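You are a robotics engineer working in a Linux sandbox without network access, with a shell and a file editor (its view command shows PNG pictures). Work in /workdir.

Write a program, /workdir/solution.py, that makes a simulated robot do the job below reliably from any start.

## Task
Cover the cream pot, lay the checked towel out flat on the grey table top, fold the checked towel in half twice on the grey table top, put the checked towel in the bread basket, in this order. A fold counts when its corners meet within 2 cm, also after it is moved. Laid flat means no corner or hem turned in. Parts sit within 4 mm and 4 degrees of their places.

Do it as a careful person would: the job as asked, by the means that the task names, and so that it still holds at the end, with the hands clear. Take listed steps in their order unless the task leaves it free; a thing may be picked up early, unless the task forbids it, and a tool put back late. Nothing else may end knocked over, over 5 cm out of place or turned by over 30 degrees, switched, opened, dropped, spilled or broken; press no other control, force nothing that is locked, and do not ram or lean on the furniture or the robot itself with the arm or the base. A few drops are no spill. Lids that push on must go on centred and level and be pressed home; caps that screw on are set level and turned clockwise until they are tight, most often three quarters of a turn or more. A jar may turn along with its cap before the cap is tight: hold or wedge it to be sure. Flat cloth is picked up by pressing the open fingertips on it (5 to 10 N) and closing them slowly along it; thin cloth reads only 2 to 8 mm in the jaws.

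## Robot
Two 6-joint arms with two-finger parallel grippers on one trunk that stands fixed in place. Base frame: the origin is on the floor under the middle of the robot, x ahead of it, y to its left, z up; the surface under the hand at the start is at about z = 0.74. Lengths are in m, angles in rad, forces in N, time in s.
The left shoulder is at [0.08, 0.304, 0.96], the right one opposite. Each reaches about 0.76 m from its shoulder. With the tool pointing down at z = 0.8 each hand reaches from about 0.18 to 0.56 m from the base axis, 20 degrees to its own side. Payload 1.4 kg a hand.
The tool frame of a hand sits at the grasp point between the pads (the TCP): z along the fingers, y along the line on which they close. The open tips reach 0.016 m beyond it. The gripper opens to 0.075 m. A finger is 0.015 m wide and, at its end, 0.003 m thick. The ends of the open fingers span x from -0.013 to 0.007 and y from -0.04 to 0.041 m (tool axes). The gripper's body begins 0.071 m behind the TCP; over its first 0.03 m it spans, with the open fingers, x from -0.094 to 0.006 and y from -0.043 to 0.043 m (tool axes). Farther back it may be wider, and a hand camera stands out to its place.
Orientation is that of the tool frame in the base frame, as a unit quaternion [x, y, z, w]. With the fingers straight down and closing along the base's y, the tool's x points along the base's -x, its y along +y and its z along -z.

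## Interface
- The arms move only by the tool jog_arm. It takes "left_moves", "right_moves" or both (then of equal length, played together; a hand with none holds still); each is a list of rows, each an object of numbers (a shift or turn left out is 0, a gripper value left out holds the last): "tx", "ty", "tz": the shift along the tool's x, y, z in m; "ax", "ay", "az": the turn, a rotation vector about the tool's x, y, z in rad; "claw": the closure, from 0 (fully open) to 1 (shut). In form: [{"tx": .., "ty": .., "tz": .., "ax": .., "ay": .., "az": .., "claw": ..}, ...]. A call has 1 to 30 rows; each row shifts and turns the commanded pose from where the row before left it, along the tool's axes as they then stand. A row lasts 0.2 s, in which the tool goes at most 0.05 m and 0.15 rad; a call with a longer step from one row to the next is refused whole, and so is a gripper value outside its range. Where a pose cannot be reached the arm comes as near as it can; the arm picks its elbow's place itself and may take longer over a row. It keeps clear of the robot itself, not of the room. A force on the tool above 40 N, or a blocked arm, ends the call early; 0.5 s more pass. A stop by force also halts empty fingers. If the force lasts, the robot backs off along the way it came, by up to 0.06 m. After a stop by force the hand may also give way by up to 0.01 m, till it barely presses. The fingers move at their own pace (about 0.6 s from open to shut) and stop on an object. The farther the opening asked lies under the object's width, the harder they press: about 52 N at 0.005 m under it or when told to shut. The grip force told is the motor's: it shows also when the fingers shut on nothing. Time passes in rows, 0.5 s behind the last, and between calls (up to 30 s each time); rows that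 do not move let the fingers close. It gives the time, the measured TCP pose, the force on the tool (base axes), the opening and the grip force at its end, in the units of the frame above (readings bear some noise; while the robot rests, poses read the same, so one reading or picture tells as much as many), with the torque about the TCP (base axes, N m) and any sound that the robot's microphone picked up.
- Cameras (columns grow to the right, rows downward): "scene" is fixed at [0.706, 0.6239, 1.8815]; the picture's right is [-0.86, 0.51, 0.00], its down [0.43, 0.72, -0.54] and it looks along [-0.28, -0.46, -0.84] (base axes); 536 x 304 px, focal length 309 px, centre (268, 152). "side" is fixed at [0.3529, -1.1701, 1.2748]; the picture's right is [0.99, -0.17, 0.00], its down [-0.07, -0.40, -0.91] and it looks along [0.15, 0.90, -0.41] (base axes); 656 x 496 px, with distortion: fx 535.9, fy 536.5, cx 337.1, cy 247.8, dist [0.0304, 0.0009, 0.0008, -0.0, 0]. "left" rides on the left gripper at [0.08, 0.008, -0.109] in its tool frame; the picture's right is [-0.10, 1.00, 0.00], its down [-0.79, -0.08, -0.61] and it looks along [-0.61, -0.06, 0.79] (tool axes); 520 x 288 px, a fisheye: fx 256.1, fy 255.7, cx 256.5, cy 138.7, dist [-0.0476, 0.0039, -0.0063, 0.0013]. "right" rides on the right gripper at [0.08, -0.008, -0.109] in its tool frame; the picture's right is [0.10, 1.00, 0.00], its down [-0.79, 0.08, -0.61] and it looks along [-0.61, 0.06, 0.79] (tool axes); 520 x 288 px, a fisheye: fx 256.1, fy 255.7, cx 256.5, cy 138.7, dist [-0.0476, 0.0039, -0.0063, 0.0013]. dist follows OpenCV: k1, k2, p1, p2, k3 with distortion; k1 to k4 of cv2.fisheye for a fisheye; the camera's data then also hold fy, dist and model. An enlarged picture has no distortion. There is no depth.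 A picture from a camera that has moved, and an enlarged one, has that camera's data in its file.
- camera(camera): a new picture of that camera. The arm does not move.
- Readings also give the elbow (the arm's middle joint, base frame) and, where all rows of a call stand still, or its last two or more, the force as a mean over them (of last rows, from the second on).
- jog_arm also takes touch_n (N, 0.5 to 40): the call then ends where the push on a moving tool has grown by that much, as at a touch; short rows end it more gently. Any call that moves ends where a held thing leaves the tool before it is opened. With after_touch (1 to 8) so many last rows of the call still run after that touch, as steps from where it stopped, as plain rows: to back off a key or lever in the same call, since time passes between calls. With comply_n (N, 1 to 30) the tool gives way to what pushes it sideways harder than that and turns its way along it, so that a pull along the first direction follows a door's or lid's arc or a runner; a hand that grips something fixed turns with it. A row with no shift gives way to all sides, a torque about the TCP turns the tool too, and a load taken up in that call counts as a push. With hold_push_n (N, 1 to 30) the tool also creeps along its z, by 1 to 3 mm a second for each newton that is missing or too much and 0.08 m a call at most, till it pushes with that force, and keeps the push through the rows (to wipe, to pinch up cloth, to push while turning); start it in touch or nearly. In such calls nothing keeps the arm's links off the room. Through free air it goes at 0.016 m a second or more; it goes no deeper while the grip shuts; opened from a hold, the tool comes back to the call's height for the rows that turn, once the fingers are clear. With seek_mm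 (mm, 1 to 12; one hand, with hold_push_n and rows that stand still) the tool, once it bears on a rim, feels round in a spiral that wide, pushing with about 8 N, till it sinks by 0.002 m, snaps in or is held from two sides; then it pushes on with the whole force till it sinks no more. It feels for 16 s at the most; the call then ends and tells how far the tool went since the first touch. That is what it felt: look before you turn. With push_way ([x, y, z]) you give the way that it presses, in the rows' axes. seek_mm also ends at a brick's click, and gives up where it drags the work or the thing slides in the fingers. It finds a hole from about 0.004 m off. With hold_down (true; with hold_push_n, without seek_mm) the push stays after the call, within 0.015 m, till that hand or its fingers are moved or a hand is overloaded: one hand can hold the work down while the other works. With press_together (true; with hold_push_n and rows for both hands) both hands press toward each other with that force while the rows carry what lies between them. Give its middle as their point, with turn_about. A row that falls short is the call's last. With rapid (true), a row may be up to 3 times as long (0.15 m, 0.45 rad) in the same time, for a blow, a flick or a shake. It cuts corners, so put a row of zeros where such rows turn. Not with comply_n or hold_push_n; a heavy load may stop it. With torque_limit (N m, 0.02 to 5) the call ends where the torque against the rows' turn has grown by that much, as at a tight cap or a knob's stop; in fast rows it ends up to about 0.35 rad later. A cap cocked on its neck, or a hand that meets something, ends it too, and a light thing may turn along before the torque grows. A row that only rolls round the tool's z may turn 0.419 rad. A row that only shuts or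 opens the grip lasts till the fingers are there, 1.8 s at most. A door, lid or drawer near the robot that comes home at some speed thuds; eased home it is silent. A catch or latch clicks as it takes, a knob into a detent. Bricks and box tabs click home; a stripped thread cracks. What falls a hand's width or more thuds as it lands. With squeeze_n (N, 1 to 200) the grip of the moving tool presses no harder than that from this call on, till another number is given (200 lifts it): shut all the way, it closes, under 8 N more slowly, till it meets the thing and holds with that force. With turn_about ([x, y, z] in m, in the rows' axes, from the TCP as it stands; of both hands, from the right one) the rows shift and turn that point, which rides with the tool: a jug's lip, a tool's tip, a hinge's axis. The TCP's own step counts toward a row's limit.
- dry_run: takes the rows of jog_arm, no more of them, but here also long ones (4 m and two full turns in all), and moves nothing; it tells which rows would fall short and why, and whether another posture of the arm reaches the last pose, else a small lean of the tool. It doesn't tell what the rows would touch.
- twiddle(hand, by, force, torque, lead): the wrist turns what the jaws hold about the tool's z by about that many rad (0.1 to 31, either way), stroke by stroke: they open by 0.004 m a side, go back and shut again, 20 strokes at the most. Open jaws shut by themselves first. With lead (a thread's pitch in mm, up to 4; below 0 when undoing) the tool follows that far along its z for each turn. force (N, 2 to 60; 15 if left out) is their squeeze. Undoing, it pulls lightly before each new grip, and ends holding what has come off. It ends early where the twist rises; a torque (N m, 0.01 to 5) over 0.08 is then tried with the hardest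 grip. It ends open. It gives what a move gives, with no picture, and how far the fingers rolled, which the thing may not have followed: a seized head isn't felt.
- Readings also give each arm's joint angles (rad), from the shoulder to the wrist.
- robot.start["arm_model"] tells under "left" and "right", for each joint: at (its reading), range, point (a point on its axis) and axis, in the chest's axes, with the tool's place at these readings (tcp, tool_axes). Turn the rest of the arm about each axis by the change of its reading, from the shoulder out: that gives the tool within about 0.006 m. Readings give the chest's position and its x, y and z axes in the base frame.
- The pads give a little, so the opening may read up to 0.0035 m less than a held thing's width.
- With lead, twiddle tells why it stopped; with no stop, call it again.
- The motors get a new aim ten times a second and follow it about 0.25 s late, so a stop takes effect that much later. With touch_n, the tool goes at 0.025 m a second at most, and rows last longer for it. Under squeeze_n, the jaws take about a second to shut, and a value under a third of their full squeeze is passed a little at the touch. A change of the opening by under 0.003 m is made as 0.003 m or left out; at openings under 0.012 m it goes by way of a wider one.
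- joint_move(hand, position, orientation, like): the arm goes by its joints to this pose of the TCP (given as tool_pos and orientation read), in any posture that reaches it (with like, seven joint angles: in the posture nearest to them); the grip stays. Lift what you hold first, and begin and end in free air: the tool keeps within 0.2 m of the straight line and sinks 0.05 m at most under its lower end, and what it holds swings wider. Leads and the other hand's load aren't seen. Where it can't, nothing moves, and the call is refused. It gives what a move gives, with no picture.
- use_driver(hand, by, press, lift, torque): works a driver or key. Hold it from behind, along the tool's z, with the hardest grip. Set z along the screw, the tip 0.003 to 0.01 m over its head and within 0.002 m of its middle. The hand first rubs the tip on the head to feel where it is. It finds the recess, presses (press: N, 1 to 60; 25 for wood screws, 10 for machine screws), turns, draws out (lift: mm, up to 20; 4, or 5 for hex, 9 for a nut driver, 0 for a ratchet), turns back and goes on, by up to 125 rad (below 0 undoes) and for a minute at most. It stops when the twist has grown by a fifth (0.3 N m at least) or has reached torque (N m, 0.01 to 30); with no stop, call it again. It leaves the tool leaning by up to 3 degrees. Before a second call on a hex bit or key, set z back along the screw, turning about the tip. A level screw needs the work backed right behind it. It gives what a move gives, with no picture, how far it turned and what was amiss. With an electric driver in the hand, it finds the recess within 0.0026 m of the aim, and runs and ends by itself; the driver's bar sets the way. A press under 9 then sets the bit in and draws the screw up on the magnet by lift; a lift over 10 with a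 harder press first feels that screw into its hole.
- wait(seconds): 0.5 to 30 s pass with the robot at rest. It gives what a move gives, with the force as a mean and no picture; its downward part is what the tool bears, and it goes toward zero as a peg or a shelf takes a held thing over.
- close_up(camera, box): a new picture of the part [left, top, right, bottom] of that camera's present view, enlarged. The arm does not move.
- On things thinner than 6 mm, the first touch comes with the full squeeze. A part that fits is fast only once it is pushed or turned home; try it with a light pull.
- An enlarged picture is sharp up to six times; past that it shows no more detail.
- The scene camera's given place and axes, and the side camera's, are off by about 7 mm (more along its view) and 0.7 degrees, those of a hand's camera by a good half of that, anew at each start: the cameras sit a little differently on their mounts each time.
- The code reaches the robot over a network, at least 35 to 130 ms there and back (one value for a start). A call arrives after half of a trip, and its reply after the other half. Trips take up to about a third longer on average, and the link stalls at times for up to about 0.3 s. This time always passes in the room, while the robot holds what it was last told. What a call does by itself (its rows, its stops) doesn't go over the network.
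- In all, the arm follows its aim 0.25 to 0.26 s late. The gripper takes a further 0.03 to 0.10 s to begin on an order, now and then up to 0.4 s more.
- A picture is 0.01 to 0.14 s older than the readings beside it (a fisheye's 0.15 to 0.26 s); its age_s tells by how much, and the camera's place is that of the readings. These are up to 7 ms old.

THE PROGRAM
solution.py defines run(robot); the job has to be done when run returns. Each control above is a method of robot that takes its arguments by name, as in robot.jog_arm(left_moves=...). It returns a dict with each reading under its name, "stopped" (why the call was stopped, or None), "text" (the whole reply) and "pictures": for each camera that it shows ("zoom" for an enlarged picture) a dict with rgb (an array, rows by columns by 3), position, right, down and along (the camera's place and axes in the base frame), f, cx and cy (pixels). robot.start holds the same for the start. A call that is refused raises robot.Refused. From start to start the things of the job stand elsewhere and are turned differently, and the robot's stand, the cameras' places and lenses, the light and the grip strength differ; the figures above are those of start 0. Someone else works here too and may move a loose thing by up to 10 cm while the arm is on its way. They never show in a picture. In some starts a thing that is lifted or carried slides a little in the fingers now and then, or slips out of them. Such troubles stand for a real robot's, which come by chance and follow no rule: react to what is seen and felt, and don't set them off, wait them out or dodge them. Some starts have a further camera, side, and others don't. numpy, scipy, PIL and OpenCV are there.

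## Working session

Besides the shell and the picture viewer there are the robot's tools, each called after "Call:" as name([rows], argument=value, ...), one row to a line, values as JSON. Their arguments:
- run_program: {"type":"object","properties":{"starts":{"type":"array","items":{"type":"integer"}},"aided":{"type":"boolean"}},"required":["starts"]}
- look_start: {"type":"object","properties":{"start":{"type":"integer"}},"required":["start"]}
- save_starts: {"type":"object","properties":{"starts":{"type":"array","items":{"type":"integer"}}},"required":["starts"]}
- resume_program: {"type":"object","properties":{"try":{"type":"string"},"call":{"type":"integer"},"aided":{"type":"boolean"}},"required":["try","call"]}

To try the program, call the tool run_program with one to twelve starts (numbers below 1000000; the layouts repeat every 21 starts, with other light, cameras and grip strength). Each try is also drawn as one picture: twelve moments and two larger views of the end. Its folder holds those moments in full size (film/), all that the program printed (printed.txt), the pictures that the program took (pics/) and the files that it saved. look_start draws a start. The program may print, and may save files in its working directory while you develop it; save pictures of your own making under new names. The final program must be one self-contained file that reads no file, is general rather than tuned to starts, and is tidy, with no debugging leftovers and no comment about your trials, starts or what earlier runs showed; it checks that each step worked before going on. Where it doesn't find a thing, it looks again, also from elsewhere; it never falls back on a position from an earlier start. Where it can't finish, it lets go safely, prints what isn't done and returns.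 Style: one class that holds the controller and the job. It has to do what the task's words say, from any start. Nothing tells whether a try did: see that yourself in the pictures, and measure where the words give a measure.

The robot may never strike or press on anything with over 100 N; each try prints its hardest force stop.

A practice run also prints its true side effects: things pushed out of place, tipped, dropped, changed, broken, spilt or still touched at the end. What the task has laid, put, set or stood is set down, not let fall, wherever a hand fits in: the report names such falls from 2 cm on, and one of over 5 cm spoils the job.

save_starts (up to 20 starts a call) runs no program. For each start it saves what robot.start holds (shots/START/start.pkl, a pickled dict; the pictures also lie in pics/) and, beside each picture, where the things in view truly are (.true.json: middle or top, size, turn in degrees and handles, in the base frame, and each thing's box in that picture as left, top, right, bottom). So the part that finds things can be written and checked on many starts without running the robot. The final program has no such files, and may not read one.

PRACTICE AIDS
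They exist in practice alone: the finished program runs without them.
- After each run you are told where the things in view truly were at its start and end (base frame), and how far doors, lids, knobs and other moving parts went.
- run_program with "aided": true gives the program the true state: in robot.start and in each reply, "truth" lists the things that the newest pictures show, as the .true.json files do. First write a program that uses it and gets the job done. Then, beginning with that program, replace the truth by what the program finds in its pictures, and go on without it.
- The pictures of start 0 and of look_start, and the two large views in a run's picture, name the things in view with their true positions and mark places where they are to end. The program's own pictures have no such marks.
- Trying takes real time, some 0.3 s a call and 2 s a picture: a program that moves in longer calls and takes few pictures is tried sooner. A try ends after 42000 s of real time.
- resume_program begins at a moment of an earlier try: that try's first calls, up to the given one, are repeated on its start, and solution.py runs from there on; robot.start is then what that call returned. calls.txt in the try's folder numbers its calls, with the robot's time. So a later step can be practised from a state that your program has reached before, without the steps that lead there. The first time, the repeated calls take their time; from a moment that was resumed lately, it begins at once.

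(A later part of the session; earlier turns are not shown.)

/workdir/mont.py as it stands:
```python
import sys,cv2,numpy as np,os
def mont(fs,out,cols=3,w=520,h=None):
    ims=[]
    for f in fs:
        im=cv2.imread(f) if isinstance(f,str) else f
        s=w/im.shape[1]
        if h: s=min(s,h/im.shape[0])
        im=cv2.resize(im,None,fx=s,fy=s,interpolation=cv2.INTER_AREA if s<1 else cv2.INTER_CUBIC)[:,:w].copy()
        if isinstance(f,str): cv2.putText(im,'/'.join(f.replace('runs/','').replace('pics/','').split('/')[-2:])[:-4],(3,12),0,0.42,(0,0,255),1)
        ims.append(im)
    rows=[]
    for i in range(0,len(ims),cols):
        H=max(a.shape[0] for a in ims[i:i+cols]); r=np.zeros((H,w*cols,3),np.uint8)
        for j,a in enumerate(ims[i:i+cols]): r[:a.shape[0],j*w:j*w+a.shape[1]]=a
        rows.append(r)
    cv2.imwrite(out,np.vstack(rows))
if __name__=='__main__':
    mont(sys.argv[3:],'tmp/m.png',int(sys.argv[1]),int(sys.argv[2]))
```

```bash
cd /workdir && cat src/30_sight.py src/35_lid.py
```

```text
    # ------------------------------------------------------------------ seeing the towel

    def hidden(self, view, for_cloth=False):
        """The pixels of a hand's view that show its own gripper or, when looking for cloth, the pot."""
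        height, width = view["rgb"].shape[:2]
        if view["camera"] not in HANDS:
            return np.zeros((height, width), np.uint8)
        position, axes = view["tool"]
        lines = sight_lines(view, np.stack(np.meshgrid(np.arange(width), np.arange(height)), -1)) @ view["axes"].T @ axes
        lens = (view["position"] - position) @ axes
        hits = lens + lines * (FINGERTIP[2] - lens[2]) / np.maximum(lines[..., 2:], 0.01)
        back, aside = 0.01 - hits[..., 0], abs(hits[..., 1]) - view["opening"] / 2
        mask = ((back > 0) & (aside > -0.004 - 0.1 * back) & (aside < 0.007 + 0.8 * back) | (back > 0.09)).astype(np.uint8)
        if for_cloth and (self.pot[:3] - view["position"]) @ view["axes"][:, 2] > 0.06:
            mask |= silhouette(view, round_body(((0.046, -0.06), (0.046, 0.01), (0.02, 0.04)), self.pot))
        return mask

    def from_above(self, views):
        """A map of the table's log colours, less those of its bare top, and where they were seen."""
        points = at_height(GRID, TABLE_Z)
        inside = (abs(self.on_table(GRID)) < TABLE_HALF + 0.03).all(-1)
        colours, nearest = np.zeros(points.shape, np.float32), np.full(inside.shape, 0.8)
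        for view in views:
            pixels = project(view, points).astype(np.float32)
            logs = np.log(cv2.GaussianBlur(view["rgb"].astype(np.float32), (0, 0), 1.2) + 6)
            logs = cv2.remap(logs, pixels, None, cv2.INTER_LINEAR, borderMode=cv2.BORDER_REPLICATE)
            seen = inside & (cv2.remap(1 - self.hidden(view, True), pixels, None, cv2.INTER_NEAREST) > 0)
            seen &= logs.max(-1) > np.median(logs[seen]) - 0.9
            blue = logs[..., 2] - logs[..., 0]
            change = cv2.blur(abs(blue - cv2.blur(blue, (15, 15))), (9, 9))
            bare = seen & (change <= np.percentile(change[seen], 15))
            distance = norm(points - view["position"])
            better = seen & (distance < nearest)
            colours[better], nearest[better] = logs[better] - np.median(logs[bare], axis=0), distance[better]
        return colours, nearest < 0.8

    def towel_in(self, views):
        """The towel's outline on the map, with its area, its corners and the lie of its checks."""
        colours, seen = self.from_above(views)
        tint, blue = colours @ [0.75, -2, 1.25], colours @ [-1, 0, 1]
        stripes = cv2.morphologyEx(((tint > 0.05) & (blue > 0.02)).astype(np.uint8), cv2.MORPH_OPEN, disc(0.002))
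        white = (blue < -0.04) & (blue > -0.3) & (colours[..., 0] > -0.1) & (cv2.dilate(stripes, disc(0.016)) > 0)
        white &= (abs(self.on_table(GRID)) < TABLE_HALF - 0.004).all(-1)
        mask = cv2.morphologyEx(stripes, cv2.MORPH_CLOSE, disc(0.014)) | white
        mask = cv2.morphologyEx(cv2.morphologyEx(mask, cv2.MORPH_CLOSE, disc(0.004)), cv2.MORPH_OPEN, disc(0.002))
        labels = ndimage.label(ndimage.binary_fill_holes(mask))[0]
        votes = np.bincount(labels[(blue > 0.3) & (labels > 0)], minlength=1)
        if votes.max() < 40:
            raise RuntimeError("the towel is not in view")
        mask = labels == votes.argmax()
        along, both, aside = (ndimage.gaussian_filter(np.clip(tint, -0.1, 0.3), 2.5, order) for order in ((2, 0), (1, 1), (0, 2)))
        bend = (along - aside + 2j * both) * mask
        weave = ndimage.gaussian_filter(bend**2, 6) / (ndimage.gaussian_filter(abs(bend)**2, 6) + 1e-7)
        towel = SimpleNamespace(mask=mask, seen=seen, colours=colours, weave=weave, points=GRID[mask],
                                area=mask.sum() * CELL**2 / (TOWEL_LONG * TOWEL_SHORT))
        towel.corners = self.corners_of(towel)
        return towel

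    def corners_of(self, towel):
        """The points of an outline, each with its tip, the way into the cloth and how like a hemmed corner it is."""
        window = disc(0.03).astype(np.float32)
        share = cv2.filter2D((towel.mask | ~towel.seen).astype(np.float32), -1, window / window.sum())
        share = np.where(towel.mask & ~ndimage.binary_erosion(towel.mask), share, 1)
        corners = []
        for index in np.argwhere((share < 0.39) & (share == ndimage.minimum_filter(share, 21))):
            tip = GRID[tuple(index)]
            inward = unit(towel.points[norm(towel.points - tip) < 0.04].mean(0) - tip)
            weave = on_map(towel.weave, tip + np.outer([0.025, 0.04, 0.055], inward)).mean()
            likeness = -(weave * np.exp(-4j * bearing(inward))).real - 10 * max(abs(share[tuple(index)] - 0.26) - 0.02, 0)
            free = self.off_basket(tip) > 0.025 and (abs(self.on_table(tip + 0.02 * inward)) < TABLE_HALF).all()
            if free and all(norm(corner.tip - tip) > 0.02 for corner in corners):
                corners.append(SimpleNamespace(tip=tip, inward=inward, likeness=likeness))
        return corners

    def overlook(self, hands=HANDS, aside=None):
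        """Look across the working part of the table, each hand from its own side."""
        aside = self.centre if aside is None else aside
        limit = self.on_table(np.array([0.4, 0.48]))[1]
        places = {hand: self.station(hand, -0.19, min(aside + 0.22 * SIDE[hand], limit), 0.3, -1.4 * SIDE[hand]) for hand in hands}
        self.move({hand: [self.raised(hand), places[hand]] for hand in hands}, claw=0, rest=2)
        return self.towel_in([self.look(hand, WIDE_BOX) for hand in hands])

    @staticmethod
    def rectangle_of(towel):
        """The corners of the rectangle round the towel, and how far the cloth stays off each."""
        box = cv2.boxPoints(cv2.minAreaRect(towel.points.astype(np.float32))).astype(float)
        return box, np.array([norm(towel.points - corner).min() for corner in box])

    # ------------------------------------------------------------------ covering the pot

    def inspect_pot(self, hand):
        """Look at the pot and its lid from three sides and measure their poses. Tells whether both were found."""
        views, middle = [], (self.pot + self.lid)[:3] / 2
        for swing in (-0.6, 0.6, 0):
            self.regard(hand, middle, 0.13, swing)
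            views.append(self.look_at(hand, middle, 0.07 + norm(self.pot[:2] - self.lid[:2]) * 0.6))
        pot, lid = self.blue_things(views)
        if lid is None:
            return False
        if lid[2] < POT_RIM:
            (pot, pot_fits), (lid, lid_fits) = self.fit_round(views, POT, pot, 0.001), self.fit_round(views, LID, lid, 0.2)
        else:
            pot = self.pot if norm(self.pot[:2] - pot[:2]) < 0.04 else pot
            (lid, lid_fits), pot_fits = self.fit_round(views, LID_ON_POT, pot, 0.2), 1
        self.note("inspected", pot, lid, round(pot_fits, 2), round(lid_fits, 2))
        if min(pot_fits, lid_fits) > 0.6 and abs(pot[2] - POT_RIM) < 0.012 and norm(lid[3:]) < 0.5:
            self.pot, self.lid = pot, lid
            return True
        return False

    def covered(self):
        return norm(self.lid[:2] - self.pot[:2]) < 0.013 and abs(self.lid[2] - self.pot[2]) < 0.007 and norm(self.lid[3:]) < 0.07

    def knob_place(self, hand, lid, lean, back=0.0):
        """The place at which the pads close on the knob, with the fingers leaning by so much against the lid's axis."""
        heading = bearing(lid[:2] - SHOULDER[hand][:2])
        place = np.r_[lid[:3] + turn([*lid[3:], 0]) @ (KNOB * UP), heading, lean - lid[3:] @ across(way(heading)), lid[3:] @ way(heading)]
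        place[:3] += axes_at(place) @ [0.004, 0, 0.01 - back]
        return place

    def take_lid(self, hand):
        """Grip the lid by its knob and lift it. Returns the fingers' lean against it and its place in the tool's axes."""
        for _ in range(3):
            demands = ((self.lid, 4), (self.pot + [0, 0, 0.02, 0, 0], 2))
            lean = min(np.arange(0.2, 1.01, 0.025), key=lambda lean: lean + sum(
                weight * (self.orientation(hand, self.knob_place(hand, pose, lean - 0.025), 0) is None) for pose, weight in demands))
            place = self.knob_place(hand, self.lid, lean, 0.04)
            self.move({hand: [shifted(place, rise=0.03), place]}, pace=0.03, claw=0.3)
            self.settle([hand])
            lid, fits = self.fit_round([self.look_at(hand, self.lid, 0.08)], LID if self.lid[2] < POT_RIM - 0.015 else LID_ON_POT, self.lid, 0.02)
            self.note("lid near", lid, round(fits, 2), round(lean, 2))
            moved, self.lid = norm(lid[:3] - self.lid[:3]), lid
            if fits < 0.7 or moved > 0.03:
                raise RuntimeError("the lid is not where it was")
            if moved < 0.008:
                break
        self.move({hand: [self.knob_place(hand, self.lid, lean)]}, pace=0.012)
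        self.settle([hand], 0.0015)
        self.grip([hand], 0)
        self.note("lid grip", self.opening(hand), self.fingertips(hand) - self.place[hand][:3])
        position, axes = self.pose(hand)
        self.lift([hand], 0.03, pace=0.015)
        if not 0.016 < self.opening(hand) < 0.025:
            raise RuntimeError("the jaws do not hold the knob")
        return lean, (self.lid[:3] - position) @ axes * [1, 0, 1]

    def set_lid(self, hand, lean, held, bias):
        """Measure the lid in the jaws, hold it over the pot, measure the pot under it and ease it down."""
        def place_for(point):
            place = np.r_[point, bearing(point - SHOULDER[hand]), lean, 0]
            axes = self.orientation(hand, place)
            place[:3] += (axes_at(place) if axes is None else axes) @ (FINGERTIP - held)
            return place

        def held_pose():
            position, axes = self.pose(hand)
            return np.r_[position + axes @ held, 0, 0]

        aside = across(unit(self.pot[:2] - SHOULDER[hand][:2]))
        place = place_for(self.pot[:3] + np.r_[np.copysign(0.095, aside @ (self.lid - self.pot)[:2]) * aside, 0.03])
        self.move({hand: [shifted(self.place[hand], rise=max(place[2] - self.place[hand][2], 0)), place]}, pace=0.03, rest=2)
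        lid, fits = self.fit_round([self.look_at(hand, held_pose(), 0.06)], LID_IN_HAND, held_pose(), 0.02)
        self.note("lid held", lid, round(fits, 2), (lid - held_pose())[:3] @ self.pose(hand)[1])
        if fits < 0.5 or self.opening(hand) < 0.01:
            raise RuntimeError("the lid has slipped")
        held = held + (lid - held_pose())[:3] @ self.pose(hand)[1]
        for _ in range(3):
            seat = place_for(self.pot[:3] + np.r_[bias, 0])
            self.move({hand: [shifted(seat, rise=0.035), shifted(seat, rise=0.024)]}, pace=0.02)
            self.settle([hand], 0.001, 2)
            pot, fits = self.fit_round([self.look_at(hand, self.pot, 0.065)], POT, self.pot, 0.001, 0.001, round_body(LID, held_pose()))
            self.note("pot near", pot, round(fits, 2), (pot - self.pot)[:3] * 1000)
            if fits < 0.5:
                raise RuntimeError("the pot is not where it was")
            moved, self.pot = norm(pot - self.pot), pot
            if moved < 0.005:
                break
        seat = place_for(self.pot[:3] + np.r_[bias, 0])
        for rise in (0.02, 0.016, 0.012, 0.009, 0.006, 0.003, 0, -0.003):
            self.place[hand] = shifted(seat, rise=rise)
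            self.settle([hand], 0, 1)
            self.note("lid down", (self.fingertips(hand) - seat[:3]) * 1000)
            if rise < 0.005 and self.fingertips(hand)[2] > self.place[hand][2] + 0.0045:
                break
        self.lid = self.pot.copy()

    def cover_pot(self):
        bias, home = np.zeros(2), None
        for _ in range(8):
            hand = min(HANDS, key=lambda hand: norm(self.lid[:3] - SHOULDER[hand]))
            self.park(OTHER[hand])
            if not self.inspect_pot(hand):
                self.search_pot(hand)
                continue
            if self.covered():
                return self.park(hand)
            if self.lid[2] > POT_RIM - 0.015:
                # A lid that catches on the rim has to go toward its low side.
                bias = bias / 2 - 0.002 * unit(across(self.lid[3:]))
            else:
                home = self.lid
            try:
                self.set_lid(hand, *self.take_lid(hand), bias)
            except RuntimeError as setback:
                self.note("TROUBLE lid", setback)
                if self.holds(hand):
                    self.lid = self.lid if home is None else home
                    self.move({hand: [shifted(self.knob_place(hand, self.lid, self.place[hand][4]), rise=rise) for rise in (0.08, 0.002)]}, pace=0.02)
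            self.take_stock(hand)
            self.grip([hand], 0.05)
            back = -0.04 * axes_at(self.place[hand])[:, 2]
            self.move({hand: [shifted(self.place[hand], back[:2], back[2] + 0.005)]}, pace=0.02)
        raise RuntimeError("the lid does not sit on the pot")

    def search_pot(self, hand):
        """Look for the pot and its lid from higher up and all round where they were."""
        views = [self.look("scene")]
        for swing in (-0.7, 0, 0.7):
            self.regard(hand, self.pot[:3], 0.2, swing)
            views.append(self.look(hand))
        pot, lid = self.blue_things(views)
        if lid is not None:
            self.pot, self.lid = pot, lid
```

```bash
cd /workdir && cat src/40_towel.py
```

```text
    # ------------------------------------------------------------------ handling cloth

    def grasp_place(self, hand, point, along, leeway=1.2):
        """The place on the table whose jaws close most nearly across a direction, with little lean; None if out of reach."""
        outward = bearing(point - SHOULDER[hand][:2])
        choices = []
        for offset, flip, lean in itertools.product(np.arange(-12, 13) * 0.1, (0, np.pi), np.arange(-12, 19) * 0.05):
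            roll = wrap(bearing(along) + flip + offset - outward)
            cost = 2 * abs(offset) + 0.7 * abs(lean) + 0.1 * abs(roll) + max(abs(roll) - 1.6, 0)
            if abs(offset) <= leeway and abs(roll) < JOINT_HIGH[5] + 0.3:
                choices.append((cost, outward + roll, lean))
        for _, heading, lean in sorted(choices):
            if all(self.orientation(hand, place_at(point, height, heading, lean), 0) is not None for height in (-0.035, 0.04)):
                return place_at(point, 0, heading, lean)
        return None

    def pinch(self, places, width=FULL_OPENING, draw=(0, 0), press=7, rise=0.05):
        """Press the open fingertips on the table at their places, shut them and lift. Tells whether they caught cloth.

        While the jaws shut, the hand may be drawn along their line, so that one finger stays and the other sweeps.
        """
        if any(place is None for place in places.values()):
            raise RuntimeError("the towel lies out of reach")
        closure = 1 - width / FULL_OPENING
        self.move({hand: [self.raised(hand), shifted(place, rise=0.11), shifted(place, rise=0.02)] for hand, place in places.items()}, claw=closure)
        self.settle(places, 0.0025, 2)
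        # The soft arm slides outward as it presses, so it aims a little toward its shoulder.
        self.lower({hand: np.r_[0.005 * unit(SHOULDER[hand][:2] - place[:2]), -0.023 - press / 1000] for hand, place in places.items()})
        shares = np.r_[0, 0, np.linspace(0.2, 1, 5), 1] if np.any(draw) else np.array([0, 0, 1, 1])
        paths = {hand: [(self.aimed[hand][0] + share * np.r_[draw, 0], self.aimed[hand][1]) for share in shares[1:]] for hand in places}
        claws = closure + (1 - closure) * (shares[:-1] if np.any(draw) else np.array([0, 0, 1]))
        down = np.mean([-UP @ self.aimed[hand][1] for hand in places], 0)
        self.follow(paths, claws, hold_push_n=press, push_way=unit(down).tolist())
        for hand in places:
            self.place[hand][:2] += draw
        try:
            self.move({hand: [shifted(place, draw, rise)] for hand, place in places.items()}, pace=0.02)
        except RuntimeError:
            return False
        self.note("pinched", {hand: round(self.opening(hand), 4) for hand in places})
        return all(map(self.holds, places))

    def holds(self, hand):
        return 0.0011 < self.opening(hand) < 0.025

    def check_hold(self, hands):
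        if not all(map(self.holds, hands)):
            raise RuntimeError("the towel has slipped from the jaws")

    def take_corner(self, hand, corner):
        """Look at a corner from close by and pinch it."""
        for inset in (INSET, 0.024, 0.03):
            place = self.grasp_place(hand, corner.tip + inset * corner.inward, corner.inward)
            if place is None:
                break
            self.move({hand: [self.raised(hand), shifted(place, rise=0.13)]}, claw=0, rest=2)
            found = [seen for seen in self.towel_in([self.look(hand, WIDE_BOX)]).corners if norm(seen.tip - corner.tip) < 0.05]
            corner = min(found, key=lambda seen: norm(seen.tip - corner.tip), default=corner)
            self.note("corner", hand, corner.tip, round(corner.likeness, 2))
            if self.pinch({hand: self.grasp_place(hand, corner.tip + inset * corner.inward, corner.inward)}, 2 * inset + 0.01):
                self.backward[hand], self.likeness[hand] = corner.inward @ way(self.place[hand][3]) < 0, corner.likeness
                return
        raise RuntimeError("the jaws do not catch the corner")

    def take_hem(self, hem):
        """Pinch both corners of a hem, the first giving slack for the second."""
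        first = max(HANDS, key=lambda hand: norm(hem.corners[hand].tip - SHOULDER[hand][:2]))
        second = OTHER[first]
        self.take_corner(first, hem.corners[first])
        self.move({first: [shifted(self.place[first], 0.025 * unit(hem.corners[second].tip - hem.corners[first].tip), -0.02)]})
        self.take_corner(second, hem.corners[second])
        self.check_hold(HANDS)

    def let_go(self, hands, gap=0.045):
        """Open the jaws and draw the fingers back off the cloth."""
        self.settle(hands, 0.004, 1)
        self.note("setting", *hands)
        self.grip(hands, gap)
        backs = {hand: -0.045 * self.orientation(hand, self.place[hand])[:, 2] for hand in hands}
        self.move({hand: [shifted(self.place[hand], back[:2], back[2] + rise) for rise in (0, 0.06)] for hand, back in backs.items()}, pace=0.025)

    def recover(self):
        """After a setback: set down on the table what the hands hold, and take them clear."""
        holding = [hand for hand in HANDS if self.holds(hand)]
        for hand in HANDS:
            if hand not in holding:
                self.park(hand)
        for hand in holding:
            ahead, aside = np.clip(self.on_table(self.place[hand]), [-0.2, self.centre - 0.2], [-0.14, self.centre + 0.2])
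            self.move({hand: [self.raised(hand), self.station(hand, ahead, aside, 0.03)]})
            self.let_go([hand], 0.06)
            self.park(hand)

    # ------------------------------------------------------------------ laying the towel out flat

    def span_places(self, ahead, centre, height, apart, trailing=0.0):
        """Places of both hands with the towel between them; its corners point inward, or by an angle toward the robot."""
        places = {}
        for hand in HANDS:
            place = self.station(hand, ahead, centre + apart / 2 * SIDE[hand], height)
            heading = self.table_turn + SIDE[hand] * (np.pi * self.backward[hand] - np.pi / 2 - trailing)
            place[3] += np.clip(heading - place[3], -1.6, 1.6)
            places[hand] = place
        return places

    def stretch(self):
        """Hang the towel between the hands and draw them apart till it is taut. Returns how far apart they are."""
        def distance():
            return norm(self.fingertips("left") - self.fingertips("right"))

        def carry(places, **options):
            self.move({hand: [place] for hand, place in places.items()}, **options)

        centre = min(self.centre, self.on_table(np.array([0.4, 0.1]))[1])
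        apart = max(distance() - 0.02, 0.26)
        ends = self.span_places(-0.13, centre, 0.38, apart)
        middle = (self.place["left"][:2] + self.place["right"][:2] + ends["left"][:2] + ends["right"][:2]) / 4
        line = unit(unit(self.place["left"][:2] - self.place["right"][:2]) + across(way(self.table_turn)))
        self.move({hand: [place_at(middle + apart / 2 * SIDE[hand] * line, 0.24, (self.place[hand][3] + ends[hand][3]) / 2), ends[hand]]
                   for hand in HANDS}, pace=0.04)
        for attempt in range(5):
            before = distance()
            try:
                carry(self.span_places(-0.13, centre, 0.38, 0.6), pace=0.012, touch_n=9)
                break
            except RuntimeError:
                self.check_hold(HANDS)
            pull = (np.array(self.state["right_force"]) - self.state["left_force"])[:2] @ across(way(self.table_turn))
            self.note("stretched", round(distance(), 3), round(pull, 1))
            if pull > 4.5 or attempt and distance() < before + 0.008:
                break
        return distance()

    def lay(self, centre, apart, trailing, course):
        """Carry the towel, hanging between both hands, through (ahead, height) pairs."""
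        steps = [self.span_places(ahead, centre, height, apart, trailing * min(index, 2) / 2) for index, (ahead, height) in enumerate(course)]
        self.move({hand: [steps[0][hand]] for hand in HANDS}, pace=0.035, rest=3)
        self.check_hold(HANDS)
        self.note("hanging")
        self.move({hand: [step[hand] for step in steps[1:]] for hand in HANDS}, pace=0.028, rest=1)
        self.check_hold(HANDS)

    def draw_out(self, towel, hand):
        """Pinch the heap, draw it out along the table, and take its tail with the other hand."""
        other = OTHER[hand]
        self.park(other)
        for aside in (0.1, -0.1, 0):
            self.regard(hand, at_height(towel.points.mean(0), TABLE_Z), 0.2)
            towel = self.towel_in([self.look(hand, WIDE_BOX)])
            depth = ndimage.distance_transform_edt(towel.mask)[towel.mask] * CELL
            points = towel.points[depth > min(0.045, 0.8 * depth.max())]
            point = points[norm(points - towel.points.mean(0) - [0, aside * SIDE[hand]]).argmin()]
            if self.pinch({hand: self.grasp_place(hand, point, point - SHOULDER[hand][:2])}):
                break
        self.check_hold([hand])
        self.backward[hand], self.likeness[hand] = False, -1
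        tail = np.clip(self.on_table(np.array([0.4, -0.16 * SIDE[hand]]))[1], self.basket_edge + 0.06, 0.54)
        head = np.clip(tail + 0.5 * SIDE[hand], self.basket_edge + 0.06, 0.55)
        self.move({hand: [shifted(self.place[hand], rise=0.3), self.station(hand, -0.16, tail, 0.5)]}, rest=2)
        self.move({hand: [self.station(hand, -0.17, head - 0.08 * SIDE[hand], 0.14), self.station(hand, -0.17, head, 0.1)]}, pace=0.04)
        self.check_hold([hand])
        towel = self.overlook([other], tail + 0.17 * SIDE[hand])
        self.note("shot", "tail")
        tip = towel.points[(self.on_table(towel.points)[:, 1] * SIDE[other]).argmax()]
        inward = unit(towel.points[norm(towel.points - tip) < 0.04].mean(0) - tip)
        self.take_corner(other, SimpleNamespace(tip=tip, inward=inward, likeness=0))

    def walk(self, anchor, apart):
        """Trail the towel toward the robot, let go with one hand and take with it a corner next to the one still held."""
        free = anchor if self.likeness[anchor] < 0.4 else OTHER[anchor]
        centre = self.on_table(np.array([0.4, 0.0]))[1] + SIDE[anchor] * (0.07 - apart / 2)
        centre = np.clip(centre, self.basket_edge + 0.05 + apart / 2, 0.565 - apart / 2)
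        length = np.interp(apart, [0.32, 0.42, 0.52], [0.45, 0.35, 0.29])
        start = 0.04 if centre + apart / 2 < 0.22 or self.table_middle[0] < 0.5 else -0.02
        start, end = min(start, self.on_table(np.array([0.57, 0]))[0]), max(-0.3, self.on_table(np.array([0.24, 0]))[0])
        self.lay(centre, apart - 0.015, -0.4, [(start, length + 0.03), (start - 0.1, length - 0.04), (end, max(length - 0.26, 0.05)), (end + 0.01, 0.045)])
        self.let_go([free])
        towel = self.overlook([free], centre + SIDE[free] * (apart / 2 - 0.3))
        self.note("shot", "walk", free)
        held, choices = self.fingertips(OTHER[free])[:2], []
        for corner in towel.corners:
            span, angle = norm(held - corner.tip), bearing(held - corner.tip) - bearing(corner.inward)
            if span > 0.15 and self.on_table(corner.tip)[0] > end + 0.07:
                choices.append((corner.likeness - 0.4 * np.cos(4 * angle) + 1.5 * min(span, 0.45), corner))
        self.note("choices", [(round(score, 2), corner.tip, round(corner.likeness, 2)) for score, corner in choices])
        for _, corner in sorted(choices, key=lambda choice: -choice[0]):
            if self.grasp_place(free, corner.tip + INSET * corner.inward, corner.inward, 0.8) is not None:
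                if norm(held - corner.tip) < 0.3:
                    self.move({OTHER[free]: [shifted(self.place[OTHER[free]], [0.01, -0.1 * SIDE[free]], 0.03)]})
                return self.take_corner(free, corner)
        raise RuntimeError("no corner of the towel shows")

    def open_up(self, towel):
        """From a heap to both corners of a long hem. Returns how far apart the hands hold them."""
        anchor = "left" if self.table_middle[1] < -0.3 else "right"
        self.draw_out(towel, OTHER[anchor])
        for _ in range(6):
            apart = self.stretch()
            if abs(apart - TOWEL_LONG + 0.035) < 0.035 and min(self.likeness.values()) > 0.3:
                break
            self.walk(anchor, apart)
        else:
            apart = self.stretch()
        return apart

    def long_hems(self, towel):
        """Pairs of corners between which a long hem lies on top, the likeliest first."""
        hems = []
        for pair in itertools.combinations(towel.corners, 2):
            left, right = sorted(pair, key=lambda corner: -self.on_table(corner.tip)[1])
            length, along = norm(left.tip - right.tip), unit(left.tip - right.tip)
            inward = across(along) * np.sign(across(along) @ (left.inward + right.inward))
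            strip = np.linspace(left.tip - 0.04 * along, right.tip + 0.04 * along, 30) + 0.025 * inward
            aligned = (on_map(towel.weave * towel.mask, strip) * np.exp(-4j * bearing(along))).real.mean()
            score = aligned - 4 * abs(length - TOWEL_LONG) + 0.15 * (left.likeness + right.likeness)
            if TOWEL_LONG - 0.11 < length < TOWEL_LONG + 0.025 and abs(along @ way(self.table_turn)) < 0.85:
                hems.append(SimpleNamespace(score=score, corners={"left": left, "right": right}, far=inward @ way(self.table_turn) < 0))
        return sorted(hems, key=lambda hem: -hem.score)

    def spread(self, apart, away):
        """Lay the towel out from the long hem that is held, away from the robot or toward it."""
        apart -= 0.008
        if away:
            start = max(self.on_table(np.array([0.2, 0.0]))[0], -0.385)
            end = self.board_edge - 0.036
            drop = 0.27 if start < -0.37 else 0.32
            self.lay(self.centre, apart, 0.75, [(start + 0.08, 0.36), (start + 0.035, 0.345), (start, drop), (start + 0.08, drop - 0.035), (end - 0.047, 0.07), (end, 0.03)])
        else:
            end = max(self.on_table(np.array([0.18, 0.0]))[0], self.board_edge - 0.321)
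            self.lay(self.centre, apart, -0.75, [(0.0, 0.36), (0.0, 0.325), (-0.09, 0.285), (end + 0.05, 0.07), (end, 0.03)])
        self.let_go(HANDS)

    def is_flat(self, towel):
        box, gaps = self.rectangle_of(towel)
        sides = np.sort(norm(box[1:3] - box[:2]))
        self.note("flat?", round(towel.area, 3), sides, gaps, self.on_table(box)[:, 0])
        return towel.area > 0.96 and gaps.max() < 0.02 and (abs(sides - [TOWEL_SHORT, TOWEL_LONG]) < 0.022).all()
```

```bash
cd /workdir && cat src/50_fold.py; cat tmp/base.py tmp/e5.py; cat src/devtail.py; cat build.sh
```

```text
    # ------------------------------------------------------------------ folding the towel and putting it away

    def frame_of(self, towel):
        """The middle of the rectangle round the towel, and the steps from there to its far and its left side."""
        box = self.rectangle_of(towel)[0]
        ahead, aside = sorted((box[1:3] - box[:2]) / 2, key=lambda step: -abs(unit(step) @ way(self.table_turn)))
        return box.mean(0), ahead * np.sign(ahead @ way(self.table_turn)), aside * np.sign(aside @ across(way(self.table_turn)))

    def trail_course(self, end, heading, travel, length, floor, slant):
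        """The places by which cloth that hangs by a length is trailed out, with the fingers slanting back at last."""
        tilt = -slant * unit(travel) @ np.c_[way(heading), across(way(heading))]
        slide = max(1 - 0.8 * length / norm(travel), 0.25)
        return [place_at(end - back * travel, floor + height, heading, *(share * tilt))
                for back, height, share in ((1, length + 0.04, 0), (1, length + 0.015, 0), (1 - slide, length - 0.03, 0.3), (0.12, 0.045, 0.9), (0, 0.022, 1))]

    def trail(self, courses, gap=0.035):
        """Lift the cloth clear of the table, trail it out along its course and let it go."""
        self.move({hand: [np.r_[self.place[hand][:2], course[0][2], self.place[hand][3:]]] for hand, course in courses.items()}, pace=0.03)
        self.note("shot2", "lifted")
        self.move({hand: course[:1] for hand, course in courses.items()}, pace=0.03, rest=4)
        self.check_hold(courses)
        self.note("shot2", "hangs")
        self.move({hand: course[1:] for hand, course in courses.items()}, pace=0.02, rest=1)
        self.check_hold(courses)
        self.note("shot2", "down")
        self.let_go(courses, gap)

    def fold_lengthwise(self, towel, press, slant):
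        """Pinch up the middle of both short hems and trail the two halves out, one on the other."""
        middle, ahead, aside = self.frame_of(towel)
        places = {}
        for hand in HANDS:
            hem = towel.points[(towel.points - middle) @ unit(aside) * SIDE[hand] > norm(aside) - 0.05]
            level = np.percentile((hem - middle) @ unit(ahead), [3, 97]).mean()
            edge = ((hem[abs((hem - middle) @ unit(ahead) - level) < 0.02] - middle) @ unit(aside) * SIDE[hand]).max()
            places[hand] = self.grasp_place(hand, middle + level * unit(ahead) + (edge - 0.015) * SIDE[hand] * unit(aside), aside, 0.15)
        if not self.pinch(places, press=press, rise=0.025):
            raise RuntimeError("the jaws do not catch the short hems")
        self.note("shot2", "ridge")
        apart = norm(self.fingertips("left") - self.fingertips("right"))
        end = max(-0.26, self.on_table(np.array([0.29, 0.0]))[0])
        centre = np.clip(self.on_table(np.array([0.4, 0.0]))[1], self.basket_edge + 0.29, 0.33)
        self.trail({hand: self.trail_course(self.spot(end, centre + apart / 2 * SIDE[hand]), self.table_turn + np.pi / 2 * np.sign(self.place[hand][3] - self.table_turn),
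                                            (end + 0.03) * way(self.table_turn), TOWEL_SHORT / 2 - RIDGE, 0, slant) for hand in HANDS})
        return centre

    def fold_across(self, towel, depths, press, slant):
        """Pinch up the middle of the strip and trail both its ends out to the left. Returns where the creases cross."""
        middle, ahead, aside = self.frame_of(towel)
        crease = middle + unit(ahead) * ((towel.points[abs((towel.points - middle) @ unit(aside)) < 0.03] - middle) @ unit(ahead)).min()
        hand = "right" if middle[1] < 0.01 else "left"
        self.park(OTHER[hand])
        for depth in depths:
            if not self.pinch({hand: self.grasp_place(hand, crease + depth * unit(ahead), ahead, 0.15)}, press=press, rise=0.03):
                raise RuntimeError("the jaws do not catch the strip")
            self.note("shot2", "ridge")
            if depth != depths[-1]:
                self.grip([hand], 0.05)
        length = np.hypot(TOWEL_LONG / 2, TOWEL_SHORT - 4 * depth if depth > 0.04 else TOWEL_SHORT / 2) - RIDGE
        length = min(length, 0.25)
        aside = max(self.basket_edge + 0.09, self.on_table(np.array([0.4, -0.08 if hand == "left" else -0.15]))[1])
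        end = self.spot(max(-0.18, self.on_table(np.array([0.33, 0.0]))[0]), aside)
        self.trail({hand: self.trail_course(end, self.table_turn, -0.32 * across(way(self.table_turn)), length, 0.002, slant)})
        return end - 0.04 * way(self.table_turn)

    def put_in_basket(self, towel, closed, kind, slant):
        """Carry the folded towel to the basket and trail it out along its floor."""
        middle, *steps = self.frame_of(towel)
        short, long = (step * np.sign(step @ (closed - middle)) for step in sorted(steps, key=norm))
        edge = middle + kind[0] * long + kind[1] * short
        inward = -unit(kind[0] * unit(long) + kind[1] * unit(short))
        strip = towel.points[abs((towel.points - edge) @ across(inward)) < 0.012]
        edge = edge + inward * ((strip - edge) @ inward).min()
        self.park("left")
        if all(kind):
            caught = self.pinch({"right": self.grasp_place("right", edge + 0.028 * inward, inward)}, 0.07)
        else:
            caught = self.pinch({"right": self.grasp_place("right", edge + 0.03 * inward, across(inward), 0.35)}, draw=0.0375 * inward)
        if not caught:
            raise RuntimeError("the jaws do not catch the folded towel")
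        held, heading = self.place["right"][:2] - middle, self.place["right"][3]
        length = norm(edge - middle) + norm(held)
        courses = []
        for spin in wrap(self.basket[2] + np.array([0, np.pi]) - bearing(long)):
            offset = (turn(spin * UP) @ np.r_[held, 0])[:2]
            if abs(heading + spin - bearing(self.basket[:2] - SHOULDER["right"][:2])) < 2.3:
                courses.append(self.trail_course(self.basket[:2] + offset + 0.012 * unit(offset), heading + spin, (length + 0.04) * unit(offset), length, 0.008, slant))
        course = min(courses, key=lambda course: max(self.tilt_needed("right", place) for place in course))
        course[0][2] += 0.04
        self.trail({"right": course})
        self.park("right")
LAYOUTS={0: [0.564, 0.436, 0.345, -0.363], 1: [0.595, 0.196, 0.45, -0.518], 2: [0.734, 0.29, 0.483, -0.496], 3: [0.275, 0.726, 0.716, 0.027], 4: [0.647, 0.035, 0.401, -0.687], 5: [0.607, 0.198, 0.441, -0.519], 6: [0.656, 0.304, 0.441, -0.395], 7: [0.681, 0.192, 0.45, -0.525], 8: [0.641, 0.042, 0.395, -0.688], 9: [0.695, 0.303, 0.41, -0.423], 10: [0.6, 0.283, 0.445, -0.453], 11: [0.622, 0.21, 0.439, -0.56], 12: [0.605, 0.341, 0.373, -0.436], 13: [0.579, 0.261, 0.391, -0.447], 14: [0.693, 0.396, 0.41, -0.324], 15: [0.497, 0.336, 0.304, -0.402], 16: [0.645, 0.432, 0.44, -0.322], 17: [0.695, 0.179, 0.441, -0.586], 18: [0.593, 0.278, 0.345, -0.514], 19: [0.643, 0.276, 0.379, -0.512], 20: [0.655, 0.297, 0.413, -0.448]}
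def layout(R):
    k=np.array(R.th['sour cream lid']['centre'][:2]+R.th['basket']['top'][:2]); return min(LAYOUTS,key=lambda s:norm(k-LAYOUTS[s]))
def setup(R):
    J=TowelJob(R)
    def note(*a):
        R.say(*a); th=R.th
        if a[0]=='table' and 'grey table top' in th: T=th['grey table top']; R.say('  ERR',(a[1]-np.r_[T['top'][:2],np.radians(T['yaw']+90)])*[1000,1000,57.3])
        if a[0]=='basket' and 'basket' in th: T=th['basket']; R.say('  ERR',(a[1]-np.r_[T['top'][:2],np.radians(T['yaw']+90)])*[1000,1000,57.3])
        if a[0] in('inspected','lid held') and 'sour cream lid' in th: R.say('  TRUE',th['sour cream pot']['centre'],th['sour cream lid']['centre'],th['sour cream lid']['tilt'])
        if a[0] in('hanging','laid','TROUBLE','shot','shot2'):
            P=at_height(J.spot(-0.17,J.centre),0.8) if a[0]!='shot2' else np.mean(fresh(J,R),0)
            dev_zoom(J,'side' if a[0] in('shot2','hanging') and 'side' in R.start['pictures'] else 'scene',P,0.4 if a[0]!='shot2' else 0.27); R.towel()
        if a[0]=='setting':
            for h in a[1:]: R.say(h,J.fingertips(h))
    J.note=note
    return J
def gaps(R,tag,pairs):
    C=R.towel(); R.say('GAP',tag,[((C[a]-C[b])*1000).round().tolist() for a,b in pairs])
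def fresh(J,R):
    if not any(t['name']=='checked towel' for t in R.log[-1][2].get('truth',[])): J.look('scene')
    return np.array(R.th['checked towel']['own_corners'])
ORDER=[0,1,2,4,5,6,7,9,12,14,15,16]
def flatten(J,R,limit):
    towel=J.overlook()
    for round_ in range(8):
        if R.t>limit: break
        try:
            hems=J.long_hems(towel) if towel.area>0.55 else []
            R.say('ROUND',round_,round(towel.area,2),[(round(h.score,2),h.far) for h in hems])
            if hems and hems[0].score>0.3: J.take_hem(hems[0]); J.spread(J.stretch(),hems[0].far)
            else: J.spread(J.open_up(towel),True)
            towel=J.overlook(); J.note('laid')
            if J.is_flat(towel) or R.th['checked towel']['lies_open']>=0.96: R.say('FLAT'); break
        except RuntimeError as e:
            J.note('TROUBLE',e)
            try: J.recover()
            except RuntimeError as e: R.say('RECOVER',e); J.grip(HANDS,0.07); [J.park(h) for h in HANDS]
            towel=J.overlook()
    return towel
def experiment(R):
    s=layout(R); k=ORDER.index(s) if s in ORDER else s
    press=(7,10)[k%2]; slant=(0,.6)[k//2%2]; depths=((.015,),(.045,),(.08,),(.015,.08))[k%4 if k<4 else (k+k//4)%4]; kind=((-1,-1),(1,1),(1,0),(0,-1))[k//3]
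    R.say('layout',s,press,slant,depths,kind)
    J=setup(R); J.survey()
    try: J.cover_pot(); R.say('COVERED')
    except RuntimeError as e: R.say('NOT COVERED',e); J.lid=J.pot.copy(); J.grip(HANDS,0.07); [J.park(h) for h in HANDS]
    towel=flatten(J,R,R.t+330)
    if towel.area<0.85: return
    centre=J.fold_lengthwise(towel,press,slant); towel=J.overlook(aside=centre); J.note('shot'); gaps(R,1,((0,3),(1,2)))
    closed=J.fold_across(towel,depths,press,slant); towel=J.overlook(aside=J.on_table(closed)[1]+0.1); J.note('shot'); gaps(R,2,((0,3),(1,2),(0,1),(2,3)))
    J.put_in_basket(towel,closed,kind,slant); dev_zoom(J,'scene',at_height(J.basket,0.75),0.22); gaps(R,3,((0,3),(1,2),(0,1),(2,3)))

# ======== development harness
import pickle, sys, time, traceback
np.set_printoptions(precision=3, suppress=True, linewidth=200)
class Logged:
    def __init__(s, robot):
        s._r = robot; s.start = robot.start; s.Refused = robot.Refused; s.log = [('start', {}, robot.start)]; s.th = {}; s.t0 = time.time(); s.t = 0
        s.note(robot.start)
    def note(s, r):
        for t in r.get('truth', []): s.th[t['name']] = t
        s.t = r.get('time_s', s.t)
    def __getattr__(s, n):
        def f(**k):
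            try: r = getattr(s._r, n)(**k)
            except s.Refused as e:
                s.say('REFUSED', n, list(k), str(e)[:200])
                if 'push_way' not in k: raise RuntimeError('refused')
                k.pop('push_way')
                try: r = getattr(s._r, n)(**k)
                except s.Refused: k.pop('hold_push_n'); r = getattr(s._r, n)(**k)
            s.log.append((n, k, r)); s.note(r)
            odd = [q + ': ' + str(v)[:150] for q, v in r.items() if 'reach' in q or q == 'stopped' and v or 'sound' in q or 'heard' in q]
            if odd: s.say('!!', *odd)
            return r
        return f
    def say(s, *a): print('[%d %.0fs %.0fr]' % (len(s.log) - 1, s.t, time.time() - s.t0), *a, flush=True)
    def towel(s, tag=''):
        t = s.th.get('checked towel')
        if t: s.say(tag, 'towel', np.array(t['own_corners']).tolist(), t['lies_open'], t['top_z']); return np.array(t['own_corners'])
def dev_zoom(J, cam, P, rad):
    if cam not in J.robot.start.get('pictures', {}): v = J.look(cam)
    else: v = J.view_of(cam, J.robot.start['pictures'][cam])
    H, W = v['rgb'].shape[:2]; u = project(v, P); d = rad * v['f'] / norm(np.array(P) - v['position']); u = np.clip(u, 5, [W - 5, H - 5])
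    return J.look(cam, [int(max(0, u[0] - d)), int(max(0, u[1] - d)), int(min(W, u[0] + d)), int(min(H, u[1] + d))])
def packed(log):
    pack = lambda p: {**p, 'rgb': cv2.imencode('.jpg', p['rgb'][..., ::-1], [cv2.IMWRITE_JPEG_QUALITY, 96, cv2.IMWRITE_JPEG_SAMPLING_FACTOR, cv2.IMWRITE_JPEG_SAMPLING_FACTOR_444])[1].tobytes()}
    return [(n, k, {**r, 'pictures': {c: pack(p) for c, p in r.get('pictures', {}).items()}}) for n, k, r in log]
def run(robot):
    out = sys.stdout; sys.stdout = open('out.txt', 'w'); R = Logged(robot)
    try: experiment(R)
    except Exception: traceback.print_exc(file=sys.stdout); print(traceback.format_exc()[-80:], file=out)
    finally: R.say('end'); sys.stdout.close(); sys.stdout = out; pickle.dump(packed(R.log), open('log.pkl', 'wb'))
#!/bin/bash
cd /workdir; cat src/[0-9]*.py src/devtail.py "$@" > solution.py; python3 -m py_compile solution.py; date
```

```bash
cd /workdir && cp -r src src_015 && cat dev.py && ls runs | tail -14 && head -40 runs/015_start1/out.txt | cut -c1-220
```

```text
"""offline helpers"""
import glob,pickle,json,sys,os,types,numpy as np,cv2
from mont import mont
np.set_printoptions(precision=4,suppress=True,linewidth=200)
def source(): return ''.join(open(f).read() for f in sorted(glob.glob('/workdir/src/[0-9]*.py')))
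S=types.ModuleType('S'); open('/workdir/tmp/cur.py','w').write(source()); exec(compile(source(),'/workdir/tmp/cur.py','exec'),S.__dict__)
def log(run):
    L=pickle.load(open(f'/workdir/runs/{run}/log.pkl','rb'))
    for n,k,r in L:
        for p in r.get('pictures',{}).values():
            if isinstance(p['rgb'],bytes): p['rgb']=cv2.imdecode(np.frombuffer(p['rgb'],np.uint8),1)[...,::-1].copy()
    return L
def job(start): return S.TowelJob(types.SimpleNamespace(start=start,Refused=ValueError))
def truth(s):
    th={}
    for f in glob.glob(f'/workdir/shots/{s%21}/pics/*.true.json')+glob.glob(f'/workdir/shots/{s%21+21}/pics/*.true.json'):
        for t in json.load(open(f))['things']: th[t['name']]=t
    return th
def rect(c,size,yaw,z):
    a=np.radians(yaw); R=np.array([[np.cos(a),-np.sin(a)],[np.sin(a),np.cos(a)]])
    C=np.array([[-1,-1],[1,-1],[1,1],[-1,1],[-1,-1]])*np.array(size[:2])/2@R.T+c[:2]
    P=np.vstack([np.linspace(C[i],C[i+1],40) for i in range(4)]); return np.c_[P,np.full(len(P),z)]
def draw(v,pts=(),k=1,col=(0,0,255),r=1,im=None):
    if im is None: im=cv2.resize(v['rgb'][...,::-1],None,fx=k,fy=k,interpolation=cv2.INTER_CUBIC).copy()
    for P in pts:
        for u in S.project(v,np.reshape(P,(-1,3))):
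            if abs(u).max()<1e4: cv2.circle(im,(int((u[0]+.5)*k),int((u[1]+.5)*k)),r,col,-1)
    return im
def outlines(th):
    a=np.linspace(0,6.3,40); c=th['sour cream pot']['centre']; T=th['grey table top']; B=th['basket']; Sb=th['serving board']
    return np.c_[c[0]+.037*np.cos(a),c[1]+.037*np.sin(a),a*0+.803],rect(T['top'],T['size'],T['yaw'],.74),rect(B['top'],[.235,.305],B['yaw']+90,.785),rect(Sb['centre'],Sb['size'],Sb['yaw'],.748)
def replay(run):
    """job with calibration and all views {call: view}"""
    L=log(run); J=job(L[0][2]); V={}
    for i,(n,k,r) in enumerate(L):
        if 'left_tool_pos' in r: J.state=r
        if n in('camera','close_up'): V[i]=J.view_of(k['camera'],r['pictures'].get('zoom') or r['pictures'][k['camera']])
    f=f'/workdir/runs/{run}/cal.pkl'
    if os.path.exists(f): J.joint_error,J.base_error,J.mount=pickle.load(open(f,'rb'))
    else:
        J.calibrate([v for v in V.values() if v['camera'] in S.HANDS and v.get('model')=='fisheye'][:12 if run<'014' else 16]); pickle.dump((J.joint_error,J.base_error,J.mount),open(f,'wb'))
    for v in V.values():
        if v['camera'] in S.HANDS: J.locate(v)
    return J,V,L
def heat(x,lo,hi): return cv2.applyColorMap(np.clip((np.nan_to_num(x,nan=lo)-lo)/(hi-lo)*255,0,255).astype(np.uint8),cv2.COLORMAP_JET)
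def show_towel(t,k=2,pts=(),box=None,dots=()):
    im=np.clip(np.exp(t.colours)*140,0,255).astype(np.uint8)[...,::-1]*t.seen[...,None]
    c=t.points.mean(0); lo,hi=(np.array([c[0]-.23,c[1]-.33]),np.array([c[0]+.23,c[1]+.33])) if box is None else map(np.array,box)
    i0=np.maximum(((lo-S.GRID[0,0])/S.CELL).astype(int),0); i1=((hi-S.GRID[0,0])/S.CELL).astype(int)
    cut=lambda a:cv2.resize(a[i0[0]:i1[0],i0[1]:i1[1]],None,fx=k,fy=k,interpolation=cv2.INTER_LINEAR)
    im=cut(im.astype(np.uint8)).copy(); m=cut(t.mask.astype(np.uint8)*255)>127; im[m^S.ndimage.binary_erosion(m)]=(0,255,255)
    px=lambda p:tuple((((np.array(p[:2])-S.GRID[0,0])/S.CELL-i0+.5)*k).astype(int)[::-1].tolist())
    for c in t.corners: cv2.circle(im,px(c.tip),4,(0,0,255),1); cv2.line(im,px(c.tip),px(c.tip+c.inward*.025),(0,0,255),2)
    for p in pts: cv2.drawMarker(im,px(p),(0,255,0),cv2.MARKER_TILTED_CROSS,9,2)
    for p in dots: cv2.circle(im,px(p),4,(255,0,255),-1)
    return im[::-1,::-1].copy()
def scene_job(run):
    J,V,L=replay(run); th={}
    for n,k,r in L:
        for t in r.get('truth',[]): th.setdefault(t['name'],t)
    T=th['grey table top']; J.table_middle=np.array(T['top'][:2]); J.table_turn=np.radians(T['yaw']+90)
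    if 'sour cream pot' in th: J.pot=np.array(th['sour cream pot']['centre'])
    B=th['basket']; J.basket=np.r_[B['top'][:2],np.radians(B['yaw']+90)]; J.centre=np.clip(-T['top'][1],0.26,0.345)
    return J,V,L
def corners_at(L,i):
    for n,k,r in L[i::-1]:
        for t in r.get('truth',[]):
            if t['name']=='checked towel': return np.array(t['own_corners'])
    return []
def towel_at(J,V,L,i,**k):
    """map from the hand views that end at or just before call i"""
    j=max(q for q in V if q<=i and V[q]['camera'] in S.HANDS); vs=[V[j]]+([V[j-1]] if j-1 in V and V[j-1]['camera'] in S.HANDS else [])
    t=J.towel_in(vs); return t,corners_at(L,j)
def label(im,s): cv2.putText(im,s,(3,14),0,0.5,(0,255,0),1); return im
014_start8
014_start9
015_start0
015_start1
015_start12
015_start14
015_start15
015_start16
015_start2
015_start4
015_start5
015_start6
015_start7
015_start9
[0 0s 0r] layout 1 10 0 (0.045,) (-1, -1)
[24 20s 63r] calibrated 2614
[25 20s 80r] blue [0.628 0.072] [0.604 0.194] [0.953 0.667 0.484 0.97  0.115]
[25 20s 98r] table [ 0.574 -0.224 -0.01 ] 0.28
[25 20s 98r]   ERR [-11.      1.     -0.578]
[25 20s 113r] basket [ 0.446 -0.52  -0.299] True
[25 20s 113r]   ERR [-4.997 -2.496 -3.109]
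[25 20s 117r] board [ 0.634  0.126 -0.029] 0.007725670567454106 True
[32 46s 159r] blue [0.636 0.076] [0.698 0.042] [1.    1.    1.    0.712 0.043]
[32 46s 160r] inspected [0.632 0.081 0.807 0.    0.   ] [ 0.623  0.086  0.805 -0.065 -0.223] 1.0 0.67
[32 46s 160r]   TRUE [0.634, 0.08, 0.775] [0.595, 0.196, 0.767] 0
[37 52s 173r] lid near [ 0.627  0.08   0.799 -0.072 -0.225] 0.62 0.62
[37 52s 173r] TROUBLE lid the lid is not where it was
[45 62s 198r] blue [0.636 0.076] [0.704 0.058] [1.    1.    1.    0.591 0.037]
[45 62s 199r] inspected [0.633 0.081 0.806 0.    0.   ] [ 0.631  0.082  0.801 -0.037 -0.081] 1.0 0.78
[45 62s 199r]   TRUE [0.634, 0.08, 0.775] [0.595, 0.196, 0.767] 0
[48 66s 206r] lid near [ 0.631  0.083  0.801 -0.032 -0.086] 0.62 0.62
[48 66s 206r] TROUBLE lid the lid is not where it was
[56 76s 226r] blue [0.636 0.078] [0.702 0.054] [1.    1.    1.    0.631 0.054]
[56 76s 227r] inspected [0.633 0.081 0.806 0.    0.   ] [ 0.626  0.083  0.804  0.008 -0.148] 1.0 0.74
[56 76s 227r]   TRUE [0.634, 0.08, 0.775] [0.595, 0.196, 0.767] 0
[59 81s 234r] lid near [ 0.627  0.08   0.801 -0.019 -0.139] 0.62 0.62
[59 81s 234r] TROUBLE lid the lid is not where it was
[67 91s 253r] blue [0.638 0.074] [0.706 0.056] [1.    1.    1.    0.545 0.016]
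[67 91s 253r] inspected [0.633 0.081 0.806 0.    0.   ] [ 0.63   0.08   0.801  0.053 -0.109] 1.0 0.73
[67 91s 253r]   TRUE [0.634, 0.08, 0.775] [0.595, 0.196, 0.767] 0
[72 97s 265r] lid near [ 0.626  0.08   0.802  0.044 -0.12 ] 0.5 0.62
[72 97s 265r] TROUBLE lid the lid is not where it was
[80 107s 283r] blue [0.636 0.076] [0.704 0.058] [1.    1.    1.    0.579 0.035]
[80 107s 284r] inspected [0.633 0.081 0.806 0.    0.   ] [ 0.631  0.081  0.802 -0.021 -0.068] 1.0 0.76
[80 107s 284r]   TRUE [0.634, 0.08, 0.775] [0.595, 0.196, 0.767] 0
[83 111s 290r] lid near [ 0.63   0.083  0.8   -0.022 -0.072] 0.62 0.62
[83 111s 290r] TROUBLE lid the lid is not where it was
[91 120s 308r] blue [0.636 0.078] [0.702 0.054] [1.    1.    1.    0.604 0.047]
[91 120s 309r] inspected [0.633 0.081 0.806 0.    0.   ] [ 0.629  0.082  0.803  0.001 -0.123] 1.0 0.77
[91 120s 309r]   TRUE [0.634, 0.08, 0.775] [0.595, 0.196, 0.767] 0
[94 124s 318r] lid near [ 0.627  0.08   0.801 -0.013 -0.125] 0.62 0.62
[94 124s 318r] TROUBLE lid the lid is not where it was
[102 134s 338r] blue [0.638 0.074] [0.706 0.056] [1.    1.    1.    0.543 0.015]
[102 134s 339r] inspected [0.633 0.081 0.806 0.    0.   ] [ 0.63   0.082  0.802 -0.001 -0.119] 1.0 0.79
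```

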